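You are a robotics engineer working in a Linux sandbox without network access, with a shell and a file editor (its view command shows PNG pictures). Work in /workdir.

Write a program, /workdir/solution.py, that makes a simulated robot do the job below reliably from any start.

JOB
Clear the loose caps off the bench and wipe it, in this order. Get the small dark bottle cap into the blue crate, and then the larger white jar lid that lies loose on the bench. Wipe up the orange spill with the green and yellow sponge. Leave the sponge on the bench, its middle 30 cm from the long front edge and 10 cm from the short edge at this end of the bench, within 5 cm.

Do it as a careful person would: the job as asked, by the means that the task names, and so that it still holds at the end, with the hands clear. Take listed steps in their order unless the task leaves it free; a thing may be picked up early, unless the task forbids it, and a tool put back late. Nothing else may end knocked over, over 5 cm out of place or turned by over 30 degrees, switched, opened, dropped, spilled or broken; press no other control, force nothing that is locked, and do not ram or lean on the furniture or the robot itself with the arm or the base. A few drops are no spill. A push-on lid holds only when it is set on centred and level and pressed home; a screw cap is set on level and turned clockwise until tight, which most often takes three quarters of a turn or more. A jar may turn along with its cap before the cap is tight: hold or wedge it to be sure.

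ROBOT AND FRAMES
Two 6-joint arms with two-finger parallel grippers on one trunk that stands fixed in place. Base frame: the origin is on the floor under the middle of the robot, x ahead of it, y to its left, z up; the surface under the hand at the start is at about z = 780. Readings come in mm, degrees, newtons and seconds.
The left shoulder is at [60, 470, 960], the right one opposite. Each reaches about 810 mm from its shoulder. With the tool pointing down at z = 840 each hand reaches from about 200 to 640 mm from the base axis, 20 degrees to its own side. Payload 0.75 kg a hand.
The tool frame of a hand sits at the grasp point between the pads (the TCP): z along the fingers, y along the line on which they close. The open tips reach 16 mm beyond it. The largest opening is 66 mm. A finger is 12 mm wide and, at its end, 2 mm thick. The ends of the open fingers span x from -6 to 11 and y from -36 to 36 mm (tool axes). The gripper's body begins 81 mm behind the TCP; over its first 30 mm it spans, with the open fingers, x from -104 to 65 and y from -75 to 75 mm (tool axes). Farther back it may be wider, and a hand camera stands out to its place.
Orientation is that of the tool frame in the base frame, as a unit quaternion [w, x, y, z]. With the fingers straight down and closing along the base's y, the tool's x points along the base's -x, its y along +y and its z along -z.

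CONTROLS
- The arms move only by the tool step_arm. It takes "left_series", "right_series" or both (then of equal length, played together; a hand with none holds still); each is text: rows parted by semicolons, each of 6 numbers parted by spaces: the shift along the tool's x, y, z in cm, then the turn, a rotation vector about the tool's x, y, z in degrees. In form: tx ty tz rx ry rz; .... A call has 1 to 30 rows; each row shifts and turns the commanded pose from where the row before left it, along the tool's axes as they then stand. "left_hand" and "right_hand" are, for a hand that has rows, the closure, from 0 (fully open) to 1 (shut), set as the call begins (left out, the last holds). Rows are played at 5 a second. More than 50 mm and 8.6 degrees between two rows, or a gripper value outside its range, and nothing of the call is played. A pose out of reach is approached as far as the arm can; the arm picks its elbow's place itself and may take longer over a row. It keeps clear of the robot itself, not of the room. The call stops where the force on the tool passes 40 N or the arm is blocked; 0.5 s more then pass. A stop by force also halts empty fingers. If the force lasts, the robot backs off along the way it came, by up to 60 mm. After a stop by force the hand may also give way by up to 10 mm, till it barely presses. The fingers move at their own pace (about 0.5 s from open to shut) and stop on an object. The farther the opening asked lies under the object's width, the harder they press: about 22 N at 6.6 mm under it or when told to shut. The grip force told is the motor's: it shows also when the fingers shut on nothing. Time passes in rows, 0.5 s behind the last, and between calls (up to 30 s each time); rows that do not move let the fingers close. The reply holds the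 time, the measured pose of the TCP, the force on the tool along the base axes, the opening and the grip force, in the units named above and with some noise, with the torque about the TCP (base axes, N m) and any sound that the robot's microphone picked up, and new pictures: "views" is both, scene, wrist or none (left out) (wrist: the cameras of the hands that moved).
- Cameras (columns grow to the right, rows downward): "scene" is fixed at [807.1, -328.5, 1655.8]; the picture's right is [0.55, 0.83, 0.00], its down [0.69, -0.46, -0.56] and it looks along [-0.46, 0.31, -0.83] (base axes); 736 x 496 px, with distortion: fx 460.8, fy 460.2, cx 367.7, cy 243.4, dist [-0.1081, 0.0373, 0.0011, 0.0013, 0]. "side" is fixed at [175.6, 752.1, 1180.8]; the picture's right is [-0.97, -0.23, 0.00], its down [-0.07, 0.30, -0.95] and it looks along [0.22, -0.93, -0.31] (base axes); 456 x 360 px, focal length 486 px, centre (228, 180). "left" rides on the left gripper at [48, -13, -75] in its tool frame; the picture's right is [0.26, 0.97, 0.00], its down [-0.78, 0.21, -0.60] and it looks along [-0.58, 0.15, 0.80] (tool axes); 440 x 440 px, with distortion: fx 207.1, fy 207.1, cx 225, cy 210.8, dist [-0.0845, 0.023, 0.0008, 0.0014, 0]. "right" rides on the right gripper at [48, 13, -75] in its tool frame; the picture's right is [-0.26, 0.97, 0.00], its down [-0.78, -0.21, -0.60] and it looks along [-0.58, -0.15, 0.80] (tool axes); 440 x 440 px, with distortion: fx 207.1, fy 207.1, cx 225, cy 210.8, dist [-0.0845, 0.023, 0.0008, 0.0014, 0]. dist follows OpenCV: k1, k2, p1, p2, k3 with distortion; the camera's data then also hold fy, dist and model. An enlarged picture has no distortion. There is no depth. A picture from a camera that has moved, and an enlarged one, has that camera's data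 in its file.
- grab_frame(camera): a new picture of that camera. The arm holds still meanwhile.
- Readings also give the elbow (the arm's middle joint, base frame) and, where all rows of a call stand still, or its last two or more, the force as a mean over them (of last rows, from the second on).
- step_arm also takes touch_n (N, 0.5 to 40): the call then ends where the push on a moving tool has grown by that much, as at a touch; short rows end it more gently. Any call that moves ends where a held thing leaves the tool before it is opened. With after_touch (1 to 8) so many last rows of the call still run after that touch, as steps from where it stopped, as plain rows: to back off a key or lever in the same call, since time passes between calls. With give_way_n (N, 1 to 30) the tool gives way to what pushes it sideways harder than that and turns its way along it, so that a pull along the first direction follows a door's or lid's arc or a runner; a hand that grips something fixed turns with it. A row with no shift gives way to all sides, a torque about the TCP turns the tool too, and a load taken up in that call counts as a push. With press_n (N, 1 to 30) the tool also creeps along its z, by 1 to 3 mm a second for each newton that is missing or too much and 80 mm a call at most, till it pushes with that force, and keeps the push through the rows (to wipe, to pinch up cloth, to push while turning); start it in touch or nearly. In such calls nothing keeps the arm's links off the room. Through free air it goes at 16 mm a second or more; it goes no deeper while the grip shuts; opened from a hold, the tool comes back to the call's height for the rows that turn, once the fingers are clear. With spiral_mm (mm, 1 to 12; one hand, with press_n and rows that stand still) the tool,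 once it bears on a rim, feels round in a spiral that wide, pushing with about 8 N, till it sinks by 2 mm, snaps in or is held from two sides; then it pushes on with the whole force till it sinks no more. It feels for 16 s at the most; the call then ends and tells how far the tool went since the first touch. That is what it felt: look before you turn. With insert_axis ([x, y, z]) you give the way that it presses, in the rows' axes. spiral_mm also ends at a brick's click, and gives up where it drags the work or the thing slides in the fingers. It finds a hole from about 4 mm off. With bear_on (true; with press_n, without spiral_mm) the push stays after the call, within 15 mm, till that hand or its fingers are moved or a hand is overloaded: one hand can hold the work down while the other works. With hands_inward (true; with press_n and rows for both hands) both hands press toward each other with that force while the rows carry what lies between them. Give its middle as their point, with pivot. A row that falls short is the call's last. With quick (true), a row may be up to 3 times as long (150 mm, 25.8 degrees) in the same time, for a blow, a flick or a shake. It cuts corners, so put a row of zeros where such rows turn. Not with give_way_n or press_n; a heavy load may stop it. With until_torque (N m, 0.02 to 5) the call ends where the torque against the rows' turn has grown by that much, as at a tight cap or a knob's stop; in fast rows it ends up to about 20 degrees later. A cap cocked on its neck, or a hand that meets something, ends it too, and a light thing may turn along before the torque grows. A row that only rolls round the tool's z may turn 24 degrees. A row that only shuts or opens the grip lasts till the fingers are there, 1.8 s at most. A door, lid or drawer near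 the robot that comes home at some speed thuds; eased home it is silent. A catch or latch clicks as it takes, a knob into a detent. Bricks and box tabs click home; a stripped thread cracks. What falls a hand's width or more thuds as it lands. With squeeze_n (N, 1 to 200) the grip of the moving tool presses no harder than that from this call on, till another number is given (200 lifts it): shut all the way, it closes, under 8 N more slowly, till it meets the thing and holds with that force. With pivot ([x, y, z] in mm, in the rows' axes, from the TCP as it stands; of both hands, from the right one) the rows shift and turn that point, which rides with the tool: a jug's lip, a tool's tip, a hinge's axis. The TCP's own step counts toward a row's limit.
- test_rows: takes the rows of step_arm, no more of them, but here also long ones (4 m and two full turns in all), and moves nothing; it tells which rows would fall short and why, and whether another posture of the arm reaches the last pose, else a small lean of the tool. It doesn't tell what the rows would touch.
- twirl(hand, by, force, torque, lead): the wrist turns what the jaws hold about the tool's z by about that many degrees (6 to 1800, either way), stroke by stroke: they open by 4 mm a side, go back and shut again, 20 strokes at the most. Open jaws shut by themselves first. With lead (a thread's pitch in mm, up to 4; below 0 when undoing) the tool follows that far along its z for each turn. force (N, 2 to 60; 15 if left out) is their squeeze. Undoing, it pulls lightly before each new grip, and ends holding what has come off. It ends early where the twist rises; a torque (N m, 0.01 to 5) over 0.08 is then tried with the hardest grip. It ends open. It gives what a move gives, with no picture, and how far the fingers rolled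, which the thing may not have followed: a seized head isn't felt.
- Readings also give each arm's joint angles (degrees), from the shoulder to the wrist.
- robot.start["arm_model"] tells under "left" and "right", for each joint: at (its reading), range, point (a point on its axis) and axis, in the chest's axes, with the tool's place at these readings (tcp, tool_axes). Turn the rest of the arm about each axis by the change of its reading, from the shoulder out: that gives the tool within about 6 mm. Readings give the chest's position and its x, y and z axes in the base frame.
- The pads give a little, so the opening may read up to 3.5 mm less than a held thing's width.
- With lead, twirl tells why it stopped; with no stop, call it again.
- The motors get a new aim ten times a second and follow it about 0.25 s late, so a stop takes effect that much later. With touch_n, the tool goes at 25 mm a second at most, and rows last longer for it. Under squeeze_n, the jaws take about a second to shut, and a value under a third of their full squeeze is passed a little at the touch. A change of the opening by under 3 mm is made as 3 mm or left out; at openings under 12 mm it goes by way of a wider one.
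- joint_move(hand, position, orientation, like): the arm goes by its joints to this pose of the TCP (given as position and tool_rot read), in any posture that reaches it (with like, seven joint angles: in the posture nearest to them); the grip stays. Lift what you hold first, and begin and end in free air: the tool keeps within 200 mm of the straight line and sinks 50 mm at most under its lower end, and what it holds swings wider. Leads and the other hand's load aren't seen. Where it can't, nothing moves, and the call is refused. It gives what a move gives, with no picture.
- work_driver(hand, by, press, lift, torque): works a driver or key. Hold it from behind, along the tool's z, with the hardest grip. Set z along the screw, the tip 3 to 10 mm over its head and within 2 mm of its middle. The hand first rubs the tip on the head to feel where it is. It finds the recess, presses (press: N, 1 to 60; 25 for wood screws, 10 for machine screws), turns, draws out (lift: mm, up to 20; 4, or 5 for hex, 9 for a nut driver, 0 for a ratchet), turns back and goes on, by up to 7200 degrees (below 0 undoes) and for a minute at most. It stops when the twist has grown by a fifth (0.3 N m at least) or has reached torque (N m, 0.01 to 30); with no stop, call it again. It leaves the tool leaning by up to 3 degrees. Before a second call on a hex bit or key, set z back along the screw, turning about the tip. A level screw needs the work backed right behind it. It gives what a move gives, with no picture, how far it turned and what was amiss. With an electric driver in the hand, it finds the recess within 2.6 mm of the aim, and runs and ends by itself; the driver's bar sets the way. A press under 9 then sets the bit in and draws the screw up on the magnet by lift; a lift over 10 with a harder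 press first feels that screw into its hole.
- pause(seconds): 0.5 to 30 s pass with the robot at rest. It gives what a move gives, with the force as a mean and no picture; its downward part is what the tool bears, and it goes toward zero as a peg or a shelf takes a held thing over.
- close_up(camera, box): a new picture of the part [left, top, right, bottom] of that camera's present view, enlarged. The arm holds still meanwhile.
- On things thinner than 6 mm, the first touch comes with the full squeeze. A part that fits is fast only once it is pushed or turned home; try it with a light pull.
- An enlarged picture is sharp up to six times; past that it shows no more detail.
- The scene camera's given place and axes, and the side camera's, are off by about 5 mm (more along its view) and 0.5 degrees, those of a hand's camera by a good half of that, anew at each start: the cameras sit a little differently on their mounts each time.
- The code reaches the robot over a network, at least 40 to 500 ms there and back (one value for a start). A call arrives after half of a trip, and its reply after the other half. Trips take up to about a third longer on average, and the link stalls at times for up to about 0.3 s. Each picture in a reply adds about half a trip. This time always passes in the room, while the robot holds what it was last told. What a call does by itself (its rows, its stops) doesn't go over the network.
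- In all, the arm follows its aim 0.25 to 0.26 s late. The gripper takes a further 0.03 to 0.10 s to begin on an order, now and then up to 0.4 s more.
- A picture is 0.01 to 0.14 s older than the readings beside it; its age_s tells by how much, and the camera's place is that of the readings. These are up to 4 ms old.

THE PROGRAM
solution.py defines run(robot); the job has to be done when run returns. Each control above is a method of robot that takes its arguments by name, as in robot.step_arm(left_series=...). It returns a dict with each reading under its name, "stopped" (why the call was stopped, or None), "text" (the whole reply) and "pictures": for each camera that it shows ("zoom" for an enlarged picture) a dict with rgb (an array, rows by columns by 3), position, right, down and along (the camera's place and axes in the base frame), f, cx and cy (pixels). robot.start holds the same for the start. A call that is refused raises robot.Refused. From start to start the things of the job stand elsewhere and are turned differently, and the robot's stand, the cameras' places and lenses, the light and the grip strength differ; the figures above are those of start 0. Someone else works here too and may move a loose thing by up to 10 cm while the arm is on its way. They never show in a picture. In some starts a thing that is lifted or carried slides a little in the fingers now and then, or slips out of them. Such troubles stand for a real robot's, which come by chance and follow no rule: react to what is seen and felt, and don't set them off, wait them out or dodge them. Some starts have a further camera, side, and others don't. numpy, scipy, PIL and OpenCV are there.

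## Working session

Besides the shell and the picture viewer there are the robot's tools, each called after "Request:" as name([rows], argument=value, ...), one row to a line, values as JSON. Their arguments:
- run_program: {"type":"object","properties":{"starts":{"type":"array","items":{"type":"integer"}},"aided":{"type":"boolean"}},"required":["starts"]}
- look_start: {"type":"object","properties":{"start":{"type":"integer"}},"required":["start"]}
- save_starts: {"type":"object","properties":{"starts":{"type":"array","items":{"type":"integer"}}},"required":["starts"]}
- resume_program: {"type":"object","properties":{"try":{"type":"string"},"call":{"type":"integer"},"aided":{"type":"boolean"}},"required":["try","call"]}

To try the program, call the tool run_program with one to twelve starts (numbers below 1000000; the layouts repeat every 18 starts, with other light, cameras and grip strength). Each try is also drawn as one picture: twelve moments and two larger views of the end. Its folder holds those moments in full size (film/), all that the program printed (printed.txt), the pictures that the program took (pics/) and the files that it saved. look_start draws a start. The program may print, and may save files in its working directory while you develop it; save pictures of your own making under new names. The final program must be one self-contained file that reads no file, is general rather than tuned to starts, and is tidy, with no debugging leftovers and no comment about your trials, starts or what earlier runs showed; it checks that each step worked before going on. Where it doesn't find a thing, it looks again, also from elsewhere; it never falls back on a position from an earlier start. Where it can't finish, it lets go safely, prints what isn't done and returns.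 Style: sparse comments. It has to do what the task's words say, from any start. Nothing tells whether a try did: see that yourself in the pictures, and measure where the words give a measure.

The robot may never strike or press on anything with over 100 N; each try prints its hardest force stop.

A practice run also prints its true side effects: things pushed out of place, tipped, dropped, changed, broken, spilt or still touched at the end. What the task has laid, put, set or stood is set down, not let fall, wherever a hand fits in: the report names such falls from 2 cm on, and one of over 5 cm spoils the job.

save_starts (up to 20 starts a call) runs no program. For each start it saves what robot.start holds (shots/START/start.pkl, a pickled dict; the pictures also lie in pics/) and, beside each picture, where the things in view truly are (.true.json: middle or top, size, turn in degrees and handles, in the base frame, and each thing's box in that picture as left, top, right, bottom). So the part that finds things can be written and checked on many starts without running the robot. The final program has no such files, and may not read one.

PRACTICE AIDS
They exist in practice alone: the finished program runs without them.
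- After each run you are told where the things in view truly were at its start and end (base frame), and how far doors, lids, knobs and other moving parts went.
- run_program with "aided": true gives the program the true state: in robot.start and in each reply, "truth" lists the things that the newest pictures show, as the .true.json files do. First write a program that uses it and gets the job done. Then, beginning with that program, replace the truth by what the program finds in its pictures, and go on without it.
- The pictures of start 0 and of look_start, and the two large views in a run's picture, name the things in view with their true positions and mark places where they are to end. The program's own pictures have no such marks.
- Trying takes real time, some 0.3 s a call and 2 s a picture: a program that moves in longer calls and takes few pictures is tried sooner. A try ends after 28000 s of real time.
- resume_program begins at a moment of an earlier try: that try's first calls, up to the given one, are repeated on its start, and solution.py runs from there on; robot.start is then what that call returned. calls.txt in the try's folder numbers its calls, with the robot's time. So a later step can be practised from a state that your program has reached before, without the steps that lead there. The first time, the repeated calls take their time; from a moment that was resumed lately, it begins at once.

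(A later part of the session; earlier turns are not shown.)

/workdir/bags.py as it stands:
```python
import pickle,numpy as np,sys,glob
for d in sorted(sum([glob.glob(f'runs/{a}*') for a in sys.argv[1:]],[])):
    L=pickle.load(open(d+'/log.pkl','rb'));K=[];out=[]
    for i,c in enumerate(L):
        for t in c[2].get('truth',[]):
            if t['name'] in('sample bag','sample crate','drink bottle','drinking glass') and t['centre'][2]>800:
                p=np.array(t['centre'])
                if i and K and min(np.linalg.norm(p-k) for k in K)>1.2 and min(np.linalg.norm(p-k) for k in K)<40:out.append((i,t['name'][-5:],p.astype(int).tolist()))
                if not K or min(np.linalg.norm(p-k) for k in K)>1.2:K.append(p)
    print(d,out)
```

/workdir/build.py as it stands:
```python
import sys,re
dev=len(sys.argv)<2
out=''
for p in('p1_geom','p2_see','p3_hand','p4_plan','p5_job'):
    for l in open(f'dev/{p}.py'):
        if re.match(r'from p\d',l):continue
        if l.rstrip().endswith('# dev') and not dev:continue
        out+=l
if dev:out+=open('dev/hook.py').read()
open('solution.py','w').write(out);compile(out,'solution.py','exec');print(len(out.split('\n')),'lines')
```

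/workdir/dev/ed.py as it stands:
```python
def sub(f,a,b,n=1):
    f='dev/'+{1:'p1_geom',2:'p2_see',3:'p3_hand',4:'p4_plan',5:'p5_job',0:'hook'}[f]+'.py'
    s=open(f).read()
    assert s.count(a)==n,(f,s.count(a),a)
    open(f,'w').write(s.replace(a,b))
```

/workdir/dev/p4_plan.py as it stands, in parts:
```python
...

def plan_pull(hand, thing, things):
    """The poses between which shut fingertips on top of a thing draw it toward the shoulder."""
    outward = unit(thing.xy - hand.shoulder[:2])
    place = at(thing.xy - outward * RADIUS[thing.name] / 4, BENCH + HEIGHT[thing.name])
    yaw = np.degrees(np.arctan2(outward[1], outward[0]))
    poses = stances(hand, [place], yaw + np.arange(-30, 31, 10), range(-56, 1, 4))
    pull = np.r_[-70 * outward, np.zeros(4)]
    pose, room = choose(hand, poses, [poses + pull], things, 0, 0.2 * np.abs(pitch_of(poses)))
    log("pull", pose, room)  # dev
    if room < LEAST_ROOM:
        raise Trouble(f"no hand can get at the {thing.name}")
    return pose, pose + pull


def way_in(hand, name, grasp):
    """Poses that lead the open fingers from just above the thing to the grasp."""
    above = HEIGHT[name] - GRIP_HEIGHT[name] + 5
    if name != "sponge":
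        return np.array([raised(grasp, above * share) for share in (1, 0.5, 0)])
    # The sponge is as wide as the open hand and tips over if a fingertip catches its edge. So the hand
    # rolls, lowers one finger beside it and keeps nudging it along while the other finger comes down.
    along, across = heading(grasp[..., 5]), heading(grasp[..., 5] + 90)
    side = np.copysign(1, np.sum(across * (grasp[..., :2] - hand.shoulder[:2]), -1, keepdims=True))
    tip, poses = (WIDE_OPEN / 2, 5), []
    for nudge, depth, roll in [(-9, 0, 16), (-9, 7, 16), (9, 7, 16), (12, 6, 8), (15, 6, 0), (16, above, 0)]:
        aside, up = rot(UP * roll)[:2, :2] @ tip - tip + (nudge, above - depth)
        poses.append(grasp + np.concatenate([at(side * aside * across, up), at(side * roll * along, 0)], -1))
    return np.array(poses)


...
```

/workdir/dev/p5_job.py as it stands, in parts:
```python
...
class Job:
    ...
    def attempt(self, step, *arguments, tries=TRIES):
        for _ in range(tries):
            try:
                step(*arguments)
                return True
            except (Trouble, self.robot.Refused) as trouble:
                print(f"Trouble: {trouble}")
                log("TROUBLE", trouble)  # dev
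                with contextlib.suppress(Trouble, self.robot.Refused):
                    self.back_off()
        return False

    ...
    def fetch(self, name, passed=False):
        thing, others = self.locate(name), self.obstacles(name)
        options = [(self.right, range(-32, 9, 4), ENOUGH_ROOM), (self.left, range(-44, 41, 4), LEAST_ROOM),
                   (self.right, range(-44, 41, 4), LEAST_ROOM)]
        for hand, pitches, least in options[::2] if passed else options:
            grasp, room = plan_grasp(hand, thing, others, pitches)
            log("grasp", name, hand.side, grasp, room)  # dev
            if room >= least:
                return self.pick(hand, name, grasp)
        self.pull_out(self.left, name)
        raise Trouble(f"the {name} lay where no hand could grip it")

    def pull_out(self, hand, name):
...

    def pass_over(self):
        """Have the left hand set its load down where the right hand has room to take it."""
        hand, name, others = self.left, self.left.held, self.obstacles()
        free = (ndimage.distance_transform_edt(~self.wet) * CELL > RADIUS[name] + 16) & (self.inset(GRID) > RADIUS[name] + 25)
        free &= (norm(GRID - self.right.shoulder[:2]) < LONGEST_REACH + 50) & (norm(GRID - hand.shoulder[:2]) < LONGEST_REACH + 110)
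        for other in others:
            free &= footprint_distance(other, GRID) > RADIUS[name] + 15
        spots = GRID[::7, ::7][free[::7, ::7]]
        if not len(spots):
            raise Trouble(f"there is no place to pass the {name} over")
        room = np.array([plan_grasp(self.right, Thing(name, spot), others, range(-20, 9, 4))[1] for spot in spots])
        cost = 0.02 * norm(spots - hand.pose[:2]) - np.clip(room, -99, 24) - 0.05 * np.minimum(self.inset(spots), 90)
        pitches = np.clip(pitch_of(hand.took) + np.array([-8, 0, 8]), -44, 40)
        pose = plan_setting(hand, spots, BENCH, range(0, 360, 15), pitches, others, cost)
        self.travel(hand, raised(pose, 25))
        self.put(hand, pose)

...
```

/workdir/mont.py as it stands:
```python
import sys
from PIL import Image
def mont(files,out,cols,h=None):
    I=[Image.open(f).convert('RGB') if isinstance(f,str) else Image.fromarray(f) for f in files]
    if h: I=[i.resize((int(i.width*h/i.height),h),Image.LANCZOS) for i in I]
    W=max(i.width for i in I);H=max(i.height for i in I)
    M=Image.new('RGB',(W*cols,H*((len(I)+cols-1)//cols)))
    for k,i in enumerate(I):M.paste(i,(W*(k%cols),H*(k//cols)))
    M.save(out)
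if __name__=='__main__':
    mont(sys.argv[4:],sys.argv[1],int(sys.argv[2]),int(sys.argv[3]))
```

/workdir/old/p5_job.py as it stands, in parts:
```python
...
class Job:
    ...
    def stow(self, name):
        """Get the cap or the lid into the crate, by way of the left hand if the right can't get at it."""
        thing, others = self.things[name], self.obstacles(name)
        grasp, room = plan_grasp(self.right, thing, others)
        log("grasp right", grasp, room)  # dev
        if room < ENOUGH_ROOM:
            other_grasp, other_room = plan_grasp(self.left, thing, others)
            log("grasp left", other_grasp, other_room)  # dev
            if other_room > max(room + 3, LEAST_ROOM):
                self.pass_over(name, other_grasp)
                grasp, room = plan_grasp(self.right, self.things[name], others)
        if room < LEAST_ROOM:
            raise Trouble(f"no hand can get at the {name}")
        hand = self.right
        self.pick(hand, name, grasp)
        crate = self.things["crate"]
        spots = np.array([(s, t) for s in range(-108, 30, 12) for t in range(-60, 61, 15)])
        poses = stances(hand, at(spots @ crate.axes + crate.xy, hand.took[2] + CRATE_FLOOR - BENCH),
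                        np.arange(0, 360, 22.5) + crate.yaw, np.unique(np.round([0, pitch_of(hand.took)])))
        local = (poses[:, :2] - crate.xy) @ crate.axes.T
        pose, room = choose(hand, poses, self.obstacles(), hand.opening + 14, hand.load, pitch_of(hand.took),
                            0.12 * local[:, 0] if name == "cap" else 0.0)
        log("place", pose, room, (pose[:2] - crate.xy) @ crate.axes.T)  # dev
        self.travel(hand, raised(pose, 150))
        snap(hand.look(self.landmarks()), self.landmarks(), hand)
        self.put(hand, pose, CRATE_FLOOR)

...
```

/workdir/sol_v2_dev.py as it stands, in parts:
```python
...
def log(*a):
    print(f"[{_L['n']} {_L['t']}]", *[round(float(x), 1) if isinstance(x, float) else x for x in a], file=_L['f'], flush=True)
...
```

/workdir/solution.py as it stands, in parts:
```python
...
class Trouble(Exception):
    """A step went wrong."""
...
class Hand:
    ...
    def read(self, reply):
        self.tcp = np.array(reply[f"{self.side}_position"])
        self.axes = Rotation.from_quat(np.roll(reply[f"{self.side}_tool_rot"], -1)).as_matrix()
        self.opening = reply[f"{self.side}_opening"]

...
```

```bash
cd /workdir && grep -n "pull" -A 16 runs/018_start37/out.txt | cut -c1-260 | head -50; cat dev/hook.py; cat sn.py; cat rep.sh
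```

```text
71:[48 125.7] pull [554.3 -71.8 794.5 -44.4 -18.3 -67.6] 13.5
72-[48 125.7] travel right [ 250. -390. 1060.    0.    0.    0.] via 1060.0 margin 3.0
73-[49 131.5]       moved right 24 [ 245.2 -393.3 1061.3    1.8   -2.3   -0.5] off [-4.8 -3.3  1.3  1.8 -2.3] lead 2.6 F [9.4 6.4 5.5] 50.7
74-[49 131.5] travel left [492.3 -19.8 854.5 -44.4 -18.3 -67.6] via 1060.0 margin 36.3
75-[51 141.7]       moved left 45 [494.6 -20.  862.8 -44.9 -18.4 -68.1] off [ 2.4 -0.2  8.3 -0.5 -0.1] lead 0.0 F [ 2.9 -3.   4.9] 65.9
76-[52 142.5] sight lid (array([3.4, 4.1]), -29.4, 0.1) err [ 7.3 -1.4 -5.4  2.8  0.2  0.2 -2. ] 4
77-[54 151.4]       moved left 10 [491.9 -20.5 810.9 -44.7 -18.4 -67.6] off [-0.3 -0.8  0.4 -0.3 -0.2] lead 0.0 F [-5.5  5.2  4.6] 0.0
78-[55 153.4]       moved left 7 [492.5 -23.3 804.  -45.5 -18.6 -67.7] off [ 0.3 -3.5  9.5 -1.1 -0.4] lead 0.0 F [-10.4   9.8  12.8] 0.0
79-[56 157.3]       true lid56.0 [497. -28. 787.] 0
80-[56 157.3]       moved left 17 [552.8 -72.8 793.6 -44.6 -18.1 -67.7] off [-1.4 -1.1 -0.9 -0.2  0.2] lead 0.0 F [-22.6  19.7   8.9] 0.0
81-[57 160.9]       moved left 15 [553.5 -71.2 876.7 -44.1 -17.7 -67.8] off [-0.8  0.5 -7.8  0.3  0.5] lead 2.6 F [-2.   1.2 -8.4] 0.0
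82-[58 163.3] travel left [ 250.  390. 1060.    0.    0.    0.] via 1060.0 margin 2.9
83-[60 173.0]       moved left 43 [ 247.1  392.5 1063.    -1.3   -2.5   -0.3] off [-2.9  2.5  3.  -1.3 -2.5] lead 2.6 F [11.1 -2.9  6.6] 65.9
84-[60 173.0] INJECT pushed
85-[60 173.0] grasp lid right [496.9 -24.9 788.   -5.6 -31.5 -10. ] 13.2
86-[60 173.0] grasp lid left [496.9 -24.9 788.  -12.9 -15.3 -40. ] 30.9
87-[60 173.0] travel left [496.9 -24.9 958.  -12.9 -15.3 -40. ] via 1060.0 margin 42.1


import pickle, traceback, time
np.set_printoptions(precision=1, suppress=True, linewidth=220, legacy='1.25')
_L = {'t': 0, 'n': 0, 'k': 0, 'f': None, 'truth': {}}
def log(*a):
    print(f"[{_L['n']} {_L['t']}]", *[round(float(x), 1) if isinstance(x, float) else x for x in a], file=_L['f'], flush=True)
def snap(view, things, hand=None):
    im = np.clip(np.nan_to_num(view.image) * 170, 0, 255).astype(np.uint8).copy()
    for k, t in enumerate(things):
        if t:
            for u in view.project(t.outline(view.eye)[0]): cv2.circle(im, tuple(int(round(c)) for c in u), 0 if k else 1, (255, 0, 0), -1)
    cv2.putText(im, str(_L['n']), (4, 20), 0, 0.7, (255, 255, 0), 2)
    _L['k'] += 1
    cv2.imwrite(f"snap{_L['k']:03d}_{_L['n']}.png", im[..., ::-1])
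class _Spy:
    def __init__(s, r): s.r = r; s.start = r.start; s.Refused = r.Refused; s.calls = [('start', {}, r.start)]
    def __getattr__(s, name):
        def f(**k):
            r = getattr(s.r, name)(**k); s.calls.append((name, k, r)); _L['n'] += 1; _L['t'] = r.get('t', _L['t'])
            x = [l for l in r['text'].split('\n') if not l.startswith(('t:', 'left_', 'right_', 'chest', 'left joints', 'right joints', 'taken')) and 'times;' not in l]
            if x: log('   TEXT', x)
            for t in r.get('truth', []):
                n = t['name'] + str(t.get('size', [''])[0])
                if t['name'] in ('lid', 'sponge', 'sample crate', 'drink bottle', 'drinking glass'):
                    c = np.array(t['centre'])
                    if n not in _L['truth'] or norm(c - _L['truth'][n]) > 1.5:
                        log('      true', n, c, t.get('tilt', '')); _L['truth'][n] = c
            return r
        return f
_run = run
def run(robot):
    _L.update(t=0, n=0, k=0, f=open('out.txt', 'w'), truth={}); spy = _Spy(robot); t0 = time.time()
    try: _run(spy)
    except Exception: log(traceback.format_exc()); print('CRASH', traceback.format_exc()[-300:])
    finally:
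        log('real', time.time() - t0); pickle.dump(spy.calls, open('log.pkl', 'wb'))
import sys,glob,pickle
from mont import mont
# usage: sn.py cols height run:call,call ... ; call suffix r = raw picture
out=[]
for a in sys.argv[3:]:
    r,cs=a.split(':');d=glob.glob('runs/'+r.replace('_','_start'))[0];L=None
    for c in cs.split(','):
        if c.endswith('r'):
            L=L or pickle.load(open(d+'/log.pkl','rb'));out+=[p['rgb'] for p in L[int(c[:-1])][2]['pictures'].values()]
        else:out+=sorted(glob.glob(f'{d}/snap*_{c}.png'))
mont(out,'/tmp/m.png',int(sys.argv[1]),int(sys.argv[2]))
grep -E "TEXT|TROUBLE|between|  out|Trace|survey.*was \[" runs/$1*/out.txt | sed 's/runs.[0-9]*_start//;s/.out.txt//' | cut -c1-170; python bags.py $1 | grep -v '\[\]$' | cut -c1-300
```

```bash
cd /workdir && cat dev/p2_see.py; cat dev/ed.py
```

```text
from p1_geom import *  # dev


def coloured(image, name):
    r, g, b = np.moveaxis(cv2.GaussianBlur(image, (0, 0), 0.8), -1, 0)
    if name == "crate":
        return (b > 1.5 * r + 0.17) & (b > 1.25 * g)
    if name == "green":
        return (g > 1.25 * r + 0.02) & (g > 1.08 * b + 0.02)
    if name == "yellow":
        return (g > 1.6 * b + 0.05) & (r > g) & (r < 1.3 * g)
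    return (r > 0.45) & (r > 1.13 * g + 0.02) & (g > 1.1 * b) & (r - g > 0.55 * (g - b))


def circle(radius, count=48):
    normals = heading(np.arange(count) * 360 / count)
    return radius * normals, normals


def rectangle(length, width, corner, count=14):
    points, normals = [], []
    for k, (depth, span) in enumerate([(length, width), (width, length)] * 2):
        out, along = heading(90 * k), heading(90 * k + 90)
        steps = np.linspace(-1, 1, count)[:, None] * (span / 2 - corner)
        points.append(out * depth / 2 + steps * along)
        normals.append(np.tile(out, (count, 1)))
    return np.vstack(points), np.vstack(normals)


RADIUS = {"cap": 19.2, "lid": 27.6, "bottle": 32.0, "glass": 39.0}
SIZE = {"crate": np.array([300.0, 225.0]), "sponge": np.array([92.5, 62.5])}
HEIGHT = {"cap": 15.0, "lid": 14.5, "sponge": 31.0, "crate": 100.0, "spill": 1.0,
          "bottle": 225.0, "glass": 115.0}
# The height at which a thing's colour ends on the side that faces the camera.
SKIRT = {"cap": 1.0, "lid": 14.0, "sponge": 26.0, "crate": 1.0, "spill": 1.0}
CRATE_FLOOR = BENCH + 4
CRATE_WALL = 12.0


class Thing:
    """Something upright that stands at xy, turned by yaw."""

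    def __init__(self, name, xy, yaw=0.0, score=1.0, shape=None, foot=BENCH):
        self.name, self.xy, self.yaw = name, np.array(xy, float), float(yaw)
        self.score, self.foot = score, foot
        if shape is None:
            shape = rectangle(*SIZE[name], 11) if name in SIZE else circle(RADIUS[name])
        self.shape = shape

    @property
    def axes(self):
        return np.array([heading(self.yaw), heading(self.yaw + 90)])

    def local(self, points):
        return (points[..., :2] - self.xy) @ self.axes.T

    def outline(self, eye):
        """Points and tangents of the outline that it shows to a camera at eye."""
        points, normals = self.shape[0] @ self.axes + self.xy, self.shape[1] @ self.axes
        facing = np.sum((eye[:2] - points) * normals, 1) > 0
        z = self.foot + np.where(facing, SKIRT[self.name], HEIGHT[self.name])
        return at(points, z), np.cross(at(normals, 0), UP)


def edge_normals(view, points, tangents):
    along = unit(view.project(points + 0.5 * tangents) - view.project(points))
    return np.c_[along[:, 1], -along[:, 0]]


def find_edges(view, name, points, tangents, reach):
    """Near each projected outline point, the pixel where the cue falls off outward."""
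    pixels, normals = view.project(points), edge_normals(view, points, tangents)
    steps = np.arange(-reach - 3, reach + 3.1, 0.5)
    lines = pixels[:, None] + steps[:, None] * normals[:, None]
    profile = sample(view.cue(name), lines)
    drop = np.nan_to_num(-2 * ndimage.gaussian_filter1d(profile, 1.6, 1, order=1, truncate=2.5))
    weight = np.where(np.abs(steps) <= reach, 1 - 0.4 * (steps / reach) ** 2, 0)
    best = np.clip(np.argmax(drop * weight, 1), 1, len(steps) - 2)
    before, peak, after = (drop[np.arange(len(best)), best + k] for k in (-1, 0, 1))
    faintest = 0.06 if name == "sponge" else 0.018
    found = (peak > faintest) & (peak >= before) & (peak >= after) & (np.minimum(before, after) > 0)
    shift = steps[best] + 0.25 * (after - before) / np.maximum(2 * peak - before - after, 1e-6)
    return pixels + np.where(found, shift, 0)[:, None] * normals, normals, found


def refine(view, thing, reaches=(5, 2.5)):
    """Fit a thing's outline to the picture. Its score is the share of the outline that is seen."""
    for reach in reaches:
        points, tangents = thing.outline(view.eye)
        scale = view.focal[0] / norm(points.mean(0) - view.eye)
        edges, normals, found = find_edges(view, thing.name, points, tangents, max(2.5, reach * scale))
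        middle = at(thing.xy, 0)

        def misses(x):
            moved = (points - middle) @ rot(UP * x[2]).T + middle + at(x[:2], 0)
            return np.r_[np.sum((view.project(moved) - edges) * normals, 1)[found], x / 20]

        slack = max(0.7, 0.7 * scale)
        fit = least_squares(misses, np.zeros(3), loss="cauchy", f_scale=slack)
        score = np.sum(np.abs(fit.fun[:-3]) < 2 * slack) / len(points)
        thing = Thing(thing.name, thing.xy + fit.x[:2], thing.yaw + fit.x[2], score, thing.shape, thing.foot)
    return thing


def shifted(plan, offset):
    """The plan's value at that offset (mm) from each cell."""
    return sample(plan, ((GRID + offset - ORIGIN) / CELL)[..., ::-1])


def peaks(score, count):
    score = np.nan_to_num(score)
    cells = np.argwhere((score == ndimage.maximum_filter(score, 15)) & (score > 0))
    order = np.argsort(-score[tuple(cells.T)])[:count]
    return [(GRID[i, j], score[i, j]) for i, j in cells[order]]


def blobs(mask, least_area):
    labels, _ = ndimage.label(mask)
    areas = np.bincount(labels.ravel())[1:] * CELL ** 2
    return [labels == k + 1 for k in np.argsort(-areas) if areas[k] >= least_area]


def bounding_box(points):
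    """Middle, length and width, and the heading of the length."""
    middle, size, angle = cv2.minAreaRect(points.astype(np.float32))
    return np.array(middle), np.sort(size)[::-1], angle if size[0] >= size[1] else angle + 90


def find_disc(view, name, area):
    """The cap or the lid, within an area of the plan."""
    radius = RADIUS[name]

    def traits(z):
        r, g, b = np.moveaxis(np.log(cv2.GaussianBlur(view.plan(z), (0, 0), 1.3) + 0.05), -1, 0)
        return np.dstack([g, g - r, g - b])

    top, foot = traits(BENCH + HEIGHT[name]), traits(BENCH)
    votes = 0
    for out in circle(1, 16)[1]:
        inner = shifted(top, out * (radius - 7))
        facing = ((view.eye[:2] - GRID) @ out > radius)[..., None]
        outer = np.where(facing, shifted(foot, out * (radius + 7)), shifted(top, out * (radius + 7)))
        light, green, yellow = np.moveaxis(inner, -1, 0)
        step = inner - outer
        if name == "lid":
            fits = (light > -0.25) & (np.abs(green - 0.05) < 0.09) & (np.abs(yellow) < 0.12)
            contrast = step[..., 0] / 0.25 + np.clip(step[..., 1] / 0.1, 0, 0.5)
        else:
            fits = (light < 0.1) & (light > -1.3) & (np.abs(green - 0.1) < 0.085) & (np.abs(yellow - 0.05) < 0.11)
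            contrast = np.where(outer[..., 2] < -0.3, 0.6, step[..., 1] / 0.045)
        votes = votes + fits * np.clip(np.nan_to_num(contrast), -0.5, 1) / 16
    best = None
    for xy, vote in peaks(votes * area, 3):
        if vote > 0.45:
            thing = refine(view, Thing(name, xy))
            thing.score *= vote
            if thing.score > (best.score if best else 0.3):
                best = thing
    return best


def find_stowed(view, name, area):
    """The cap or the lid against the crate's blue floor."""
    r, g, b = np.moveaxis(cv2.GaussianBlur(view.plan(CRATE_FLOOR + HEIGHT[name]), (5, 5), 0.8), -1, 0)
    traits = np.dstack([(b - r) / (b + 0.05), g, b])
    votes = 0
    for out in circle(1, 16)[1]:
        inner, outer = (shifted(traits, out * (RADIUS[name] + d)) for d in (-6, 9))
        light = inner[..., 1] / (outer[..., 2] + 0.05)
        fits = light > 0.5 if name == "lid" else (light > 0.1) & (light < 0.75)
        votes = votes + (fits & (inner[..., 0] < 0.3) & (outer[..., 0] > 0.33)) / 16
    votes = ndimage.uniform_filter(votes, 3)
    return next((Thing(name, xy, 0, vote, foot=CRATE_FLOOR) for xy, vote in peaks(votes * area, 1) if vote > 0.6), None)


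def find_sponge(view, area):
    best = None
    for blob in blobs(coloured(view.plan(BENCH + HEIGHT["sponge"]), "green") & area, 2000)[:4]:
        middle, size, yaw = bounding_box(GRID[blob])
        if size[0] < 135:
            for turn in (0, 90):
                thing = refine(view, Thing("sponge", middle, yaw + turn), (12, 6, 2.5))
                if thing.score > (best.score if best else 0.55):
                    best = thing
    return best


def find_small(view, name, area):
    return find_sponge(view, area) if name == "sponge" else find_disc(view, name, area)


def same_place(known, seen):
    turn = abs((seen.yaw - known.yaw + 90) % 180 - 90) if known.name in SIZE else 0
    return norm(seen.xy - known.xy) < (14 if known.name in ("bottle", "glass") else 8) and turn < 8


def find_crate(view):
    """The crate, its yaw pointing to the end that holds the bags."""
    footprint = np.ones(GRID.shape[:2], bool)
    for z in (0, HEIGHT["crate"]):
        blue = coloured(view.plan(BENCH + z), "crate")
        parts = blobs(ndimage.binary_dilation(blue, iterations=5), 20000)
        if not parts:
            return None
        hull = cv2.convexHull(cv2.findNonZero((parts[0] & blue).astype(np.uint8)))
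        footprint &= cv2.fillConvexPoly(np.zeros(blue.shape, np.uint8), hull, 1) > 0
    if not footprint.any():
        return None
    middle, _, yaw = bounding_box(GRID[footprint])
    crate = refine(view, Thing("crate", middle, yaw), (25, 12, 5))
    if crate.score < 0.3:
        return None
    local = crate.local(GRID)
    plan = view.plan(BENCH + 80)
    pale = (plan[..., 0] > 0.58 * plan[..., 2]) & (plan[..., 1] > 0.55)
    pale &= np.all(np.abs(local) < SIZE["crate"] / 2 - 15, -1)
    if np.sum(np.sign(local[pale, 0])) < 0:
        crate.yaw += 180
    return crate


def track_crate(view, known):
    """The crate as known, unless it shows clearly better in another place."""
    seen = find_crate(view)
    if not (known and seen):
        return known or seen
    still = refine(view, known)
    if same_place(known, seen) or (same_place(known, still) and seen.score < 1.3 * still.score):
        return known
    seen.yaw = known.yaw + (seen.yaw - known.yaw + 90) % 180 - 90
    return seen


def wet_cells(view, area):
    """The cells of the plan that show the orange liquid, with the highlights on it."""
    orange = coloured(view.plan(BENCH + HEIGHT["spill"]), "spill") & area
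    return ndimage.binary_fill_holes(ndimage.binary_closing(orange, iterations=3))


def spill_outline(wet):
    contours = cv2.findContours(wet.astype(np.uint8), cv2.RETR_EXTERNAL, cv2.CHAIN_APPROX_NONE)[0]
    points = ORIGIN + CELL * max(contours, key=len)[:, 0, ::-1]
    points = ndimage.gaussian_filter1d(points, 1.5, 0, mode="wrap")
    along = unit(np.roll(points, -1, 0) - np.roll(points, 1, 0))
    normals, middle = np.c_[along[:, 1], -along[:, 0]], points.mean(0)
    normals *= np.sign(np.sum((points - middle) * normals))
    return Thing("spill", middle, shape=((points - middle)[::3], normals[::3]))


def ring_votes(view, radius, z):
    """For each cell, how well a thin bright ring at that height shows around it."""
    grey = view.plan(z).mean(2)
    votes = 0
    for out in circle(1, 32)[1]:
        inner, ring, outer = (shifted(grey, out * (radius + d)) for d in (-5, 0, 5))
        votes = votes + np.nan_to_num(np.clip((ring - np.maximum(inner, outer)) / 0.05, 0, 1) - 0.15)
    return ndimage.maximum_filter(votes / 32, 5)


def label_votes(view):
    """For each cell, how well the bottle's label, green with a pale band, shows above it."""
    front = unit(view.eye[:2] - GRID)
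    side = front @ np.array([[0.0, 1.0], [-1.0, 0.0]])
    r, g, b = np.moveaxis(cv2.GaussianBlur(view.image, (5, 5), 1.0), -1, 0)
    green = np.where(np.isnan(g), np.nan, (g > 1.1 * r + 0.01) & (g > b) & (g < 0.7)).astype(np.float32)

    def share(heights, offsets):
        seen = [sample(green, view.project(at(GRID + ahead * front + aside * side, BENCH + z)))
                for z in heights for ahead, aside in offsets]
        return np.nan_to_num(seen, nan=0.2).mean(0)

    face = RADIUS["bottle"] * heading(np.array([-55, -25, 0, 25, 55]))
    beside = [(0, -42), (0, 42)]
    return (0.6 * share((55, 80), face) + 0.6 * share((142, 160), face)
            - 0.6 * share((105, 122), face) - 0.6 * share((70, 150), beside))


def find_upright(views, name, area, known=None):
    """The bottle or the glass, from all views together. A known place has a head start."""
    top = BENCH + HEIGHT[name]
    if name == "glass":
        votes = sum(ring_votes(view, RADIUS[name] - 1.5, top) for view in views)
    else:
        votes = sum(label_votes(view) + 0.6 * ring_votes(view, 17, top) for view in views)
    if known:
        votes = np.where(norm(GRID - known.xy) < 10, np.maximum(votes, 0.4) + 0.35, votes)
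    return next((Thing(name, xy, score=vote) for xy, vote in peaks(votes * area, 1) if vote > 0.6), None)


def border_cells(view, inward):
    """Cells on an edge where a pale surface begins, going in that direction."""
    plan = cv2.GaussianBlur(view.plan(BENCH), (5, 5), 0.8)
    grey = np.where(plan.max(2) < 1.3 * plan.min(2) + 0.05, plan[..., 1], np.nan).astype(np.float32)
    across, along = 2 * heading(inward), 2 * heading(inward + 90)
    rise, slant = (shifted(grey, d) - shifted(grey, -d) for d in (across, along))
    crest = (rise >= shifted(rise, across)) & (rise > shifted(rise, -across))
    return crest & (rise > 0.05) & (rise > 2 * np.abs(slant)) & (shifted(grey, 8 * across) > 0.45)


def find_corner(views, inside):
    """The bench's corner, and as its yaw the heading of the short edge, from a point on the bench."""
    depths = np.arange(-450, -20, 1.0)

    def support(cells, inward):
        depth = np.sort(cells @ heading(inward))
        return np.searchsorted(depth, depths + 3) - np.searchsorted(depth, depths - 3)

    borders = []
    for inward in (0, -90):
        near = np.abs((GRID - inside) @ heading(inward + 90)) < 220
        borders.append((np.vstack([GRID[border_cells(view, inward) & near] for view in views]) - inside, inward))
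    yaw = max(np.arange(-20, 20.1, 0.5), key=lambda a: sum(support(cells, a + inward).max() for cells, inward in borders))
    xy = inside
    for cells, inward in borders:
        counts = ndimage.gaussian_filter1d(support(cells, yaw + inward) * CELL, 1.0)
        lines = (counts == ndimage.maximum_filter1d(counts, 13)) & (counts > max(120, 0.45 * counts.max()))
        if not lines.any():
            return None
        xy = xy + depths[lines][-1] * heading(yaw + inward)
    return Thing("corner", xy, yaw, shape=())
def sub(f,a,b,n=1):
    f='dev/'+{1:'p1_geom',2:'p2_see',3:'p3_hand',4:'p4_plan',5:'p5_job',0:'hook'}[f]+'.py'
    s=open(f).read()
    assert s.count(a)==n,(f,s.count(a),a)
    open(f,'w').write(s.replace(a,b))
```

```bash
cd /workdir && python - <<'E'
import sys,re
sys.path.insert(0,'dev')
from ed import sub
s=open('dev/p4_plan.py').read()
a=s.index('def plan_pull');b=s.index('def way_in')
open('dev/p4_plan.py','w').write(s[:a]+s[b:])
s=open('dev/p5_job.py').read()
a=s.index('        self.pull_out(self.left, name)');b=s.index('    def pass_over')
open('dev/p5_job.py','w').write(s[:a]+'        raise Trouble(f"no hand can get at the {name}")\n\n'+s[b:])
sub(5,'''        for _ in range(tries):
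            try:
                step(*arguments)
                return True
            except (Trouble, self.robot.Refused) as trouble:
                print(f"Trouble: {trouble}")
                log("TROUBLE", trouble)  # dev
                with contextlib.suppress(Trouble, self.robot.Refused):
''','''        # A fit to a picture that shows too little ends in a ValueError.
        troubles = (Trouble, self.robot.Refused, ValueError)
        for _ in range(tries):
            try:
                step(*arguments)
                return True
            except troubles as trouble:
                print(f"Trouble: {trouble}")
                log("TROUBLE", trouble)  # dev
                with contextlib.suppress(*troubles):
''')
E
python build.py final; python -m pyflakes solution.py 2>&1 | head; python - <<'E'
import ast,re
s=open('/workdir/solution.py').read();t=ast.parse(s)
names=set()
for n in ast.walk(t):
    if isinstance(n,(ast.FunctionDef,ast.ClassDef)):names.add(n.name)
    if isinstance(n,ast.Name) and isinstance(n.ctx,ast.Store):names.add(n.id)
    if isinstance(n,ast.Attribute) and isinstance(n.ctx,ast.Store):names.add(n.attr)
    if isinstance(n,ast.arg):names.add(n.arg)
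print([n for n in names if len(re.findall(r'\b'+n+r'\b',s))<2])
for f in ast.walk(t):
    if isinstance(f,ast.FunctionDef):
        st={n.id for n in ast.walk(f) if isinstance(n,ast.Name) and isinstance(n.ctx,ast.Store)}|{a.arg for a in f.args.args}
        ld={n.id for n in ast.walk(f) if isinstance(n,ast.Name) and isinstance(n.ctx,ast.Load)}
        if st-ld-{'_'}:print(f.name,st-ld)
print(max(len(l) for l in s.split('\n')))
E
grep -n "#" solution.py; grep -n "log(\|snap(\|open(" solution.py; cat dev/t_mock.py | head -80
```

```text
1278 lines
python3.13: No module named pyflakes
[]
136
15:# The plan view of the bench: rows run along x, columns along y.
141:# The height at which a thing's colour ends on the side that faces the camera.
430:# A pose is x, y, z of the point PAD between the fingertips, the lean about x and y, and the yaw.
435:# Friction holds the shoulder back by about this many degrees when it changes from sinking to rising.
437:# Per finger, the one nearer to the hand camera first: x of its edges at z = -30, 16, 16, -30.
474:        # Shift (mm), turn about the base's axes and roll about the tool's (degrees).
723:# In the crate's axes: where the gripper has the most room. The cap leaves this spot to the lid.
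831:    # The sponge is as wide as the open hand and tips over if a fingertip catches its edge. So the hand
832:    # rolls, lowers one finger beside it and keeps nudging it along while the other finger comes down.
894:# From the corner of the bench's top. A rail along the front edge stands out beyond the top.
910:    # Seeing
1050:    # Moving
1152:        # A fit to a picture that shows too little ends in a ValueError.
1164:    # The steps
241:        r, g, b = np.moveaxis(np.log(cv2.GaussianBlur(view.plan(z), (0, 0), 1.3) + 0.05), -1, 0)
"""Planning only: perfect arm, vision stubbed."""
import sys;sys.path[:0]=['dev','.']
import builtins
from t_plan import *
LOG=[]
builtins.log=lambda *a:LOG.append(a);builtins.snap=lambda *a:None
np.set_printoptions(precision=0,suppress=True,linewidth=220,legacy='1.25')
from p5_job import *
import p5_job;p5_job.find_sponge=lambda *a:None
Hand.look=lambda self,things=():None
class Bot:
    class Refused(Exception):pass
    def __init__(s,st):s.start=st;s.r=dict(st);s.r.update(stopped=None,text='');s.t=0;s.width=0
    def step_arm(s,**k):
        for h in('left','right'):
            if h+'_series' in k:
                p=np.array(s.r[h+'_position']);A=Rotation.from_quat(np.roll(s.r[h+'_tool_rot'],-1)).as_matrix()
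                for x in k[h+'_series'].split(';'):
                    row=np.array(x.split(),float);assert norm(row[:3])<=5 and norm(row[3:])<=8.6
                    p=p+A@row[:3]*10;A=A@rot(row[3:]);s.t+=.2
                s.t+=1
                s.r[h+'_position']=p;s.r[h+'_tool_rot']=np.roll(Rotation.from_matrix(A).as_quat(),1)
                if h+'_hand' in k:s.r[h+'_opening']=max(s.width,66*(1-k[h+'_hand']))
        return s.r
class J(Job):
    def check_nothing_moved(s,h):pass
    def sight(s,h,n):s.robot.width={'cap':36.6,'lid':55,'sponge':31}[n];return s.things[n]
    def sponge_between_fingers(s,h):return Thing('sponge',h.pose[:2],h.pose[5])
    def pull_out(s,h,n):
        t=s.things[n];a,b=plan_pull(h,t,s.obstacles(n));Job.pull_out(s,h,n);t.xy=t.xy+(b-a)[:2];s.things[n]=t
    def check_dry(s,v):s.wet=np.zeros_like(s.wet)
    def locate(s,n):
        if n not in s.things:
            xy=s.let_go_at[n];s.things[n]=Thing(n,xy,s.busy.pose[5],foot=CRATE_FLOOR if footprint_distance(s.things['crate'],xy)<0 else BENCH)
        return s.things[n]
def go(s,seed=None,verbose=True):
    r,W,T=world(s);b=Bot(r.start);j=J(b);j.things=W;LOG.clear()
    j.find_spill([View(r.start['pictures']['scene'])]);j.corner=Thing('corner',T['bench'][0][:2]+[16,0],0,shape=());note=''
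    if seed is not None:
        g=np.random.default_rng(seed*100+s);n=['cap','lid','sponge'][seed%3]
        while 1:
            xy=W[n].xy+heading(g.uniform(0,360))*g.uniform(50,100);rad=RADIUS.get(n,45)
            if j.inset(xy)>rad and all(footprint_distance(o,xy)>rad+3 for o in j.obstacles(n)):break
        W[n].xy=xy;W[n].yaw+=g.uniform(-30,30);note=f'{n}->{xy} '+' '.join(f'{o.name}{footprint_distance(o,xy)-rad:.0f}' for o in j.obstacles(n) if footprint_distance(o,xy)<rad+60)
        for h in(j.left,j.right):h.error=g.normal(size=7)*[6,6,2,2,2,.5,3]
    t=time.time()
    ok=j.attempt(j.stow,'cap',tries=1) and j.attempt(j.stow,'lid',tries=3) and j.attempt(j.wipe,tries=1)
    if seed is None:
        j.scene=lambda:None;list(j.lookouts())
    line=f'{s} {note} ok={ok} sim{b.t:.0f} cpu{time.time()-t:.0f} '
    for a in LOG:
        if a[0]=='grasp' and a[3] is not None and (a[4]>2 or not ok):line+=f'| {a[1]} {a[2][0]} p{pitch_of(a[3]):.0f} r{a[4]:.0f} '
        if a[0]=='grasp sponge' and a[1] is not None:line+=f'| sp p{pitch_of(a[1]):.0f}/{norm(a[1][3:5]):.0f} r{a[2]:.0f} '
        if a[0]=='setting' and a[1] is not None:line+=f'set{a[1][:2]} y{a[1][5]:.0f} p{a[3][0]:.0f} r{a[2]:.0f} '
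        if a[0]=='   in crate at':line+=f'@{a[1]} '
        if a[0]=='pull' and a[1] is not None:line+=f'PULL p{pitch_of(a[1]):.0f} r{a[2]:.0f} '
        if a[0]=='strokes':line+=f'wipe{a[1]:.0f} '
        if a[0]=='travel' and a[-1]<0:line+=f'TRAVEL{a[-1]:.0f} '
    print(line,flush=True)
if __name__=='__main__':
    for seed in [int(a) for a in sys.argv[1:]] or [None]:
        for s in range(18):go(s,seed)
```

```bash
cd /workdir && cp solution.py sol_v4_final.py && (timeout 500 python dev/t_mock.py 2>&1 | cut -c1-40)
```

```text
0  ok=True sim298 cpu3 | cap r p-8 r28 s
1  ok=True sim296 cpu3 | cap r p-8 r26 s
2  ok=True sim296 cpu2 | cap r p-4 r20 s
3  ok=True sim283 cpu3 | cap r p-8 r29 s
4  ok=True sim237 cpu1 | cap r p-8 r26 s
5  ok=True sim295 cpu3 | cap r p-8 r27 s
6  ok=True sim296 cpu2 | cap r p-8 r28 s
7  ok=True sim252 cpu1 | cap r p-8 r26 s
8  ok=True sim291 cpu3 | cap r p-8 r27 s
9  ok=True sim307 cpu3 | cap r p-8 r26 s
10  ok=True sim292 cpu3 | cap r p-16 r17
11  ok=True sim291 cpu3 | cap r p-8 r26 
12  ok=True sim295 cpu3 | cap r p0 r16 s
13  ok=True sim331 cpu2 | cap r p-32 r11
14  ok=True sim284 cpu3 | cap r p0 r16 s
15  ok=True sim289 cpu3 | cap r p0 r16 s
16  ok=True sim302 cpu3 | cap r p-8 r24 
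17  ok=True sim236 cpu2 | cap r p-8 r29 
```

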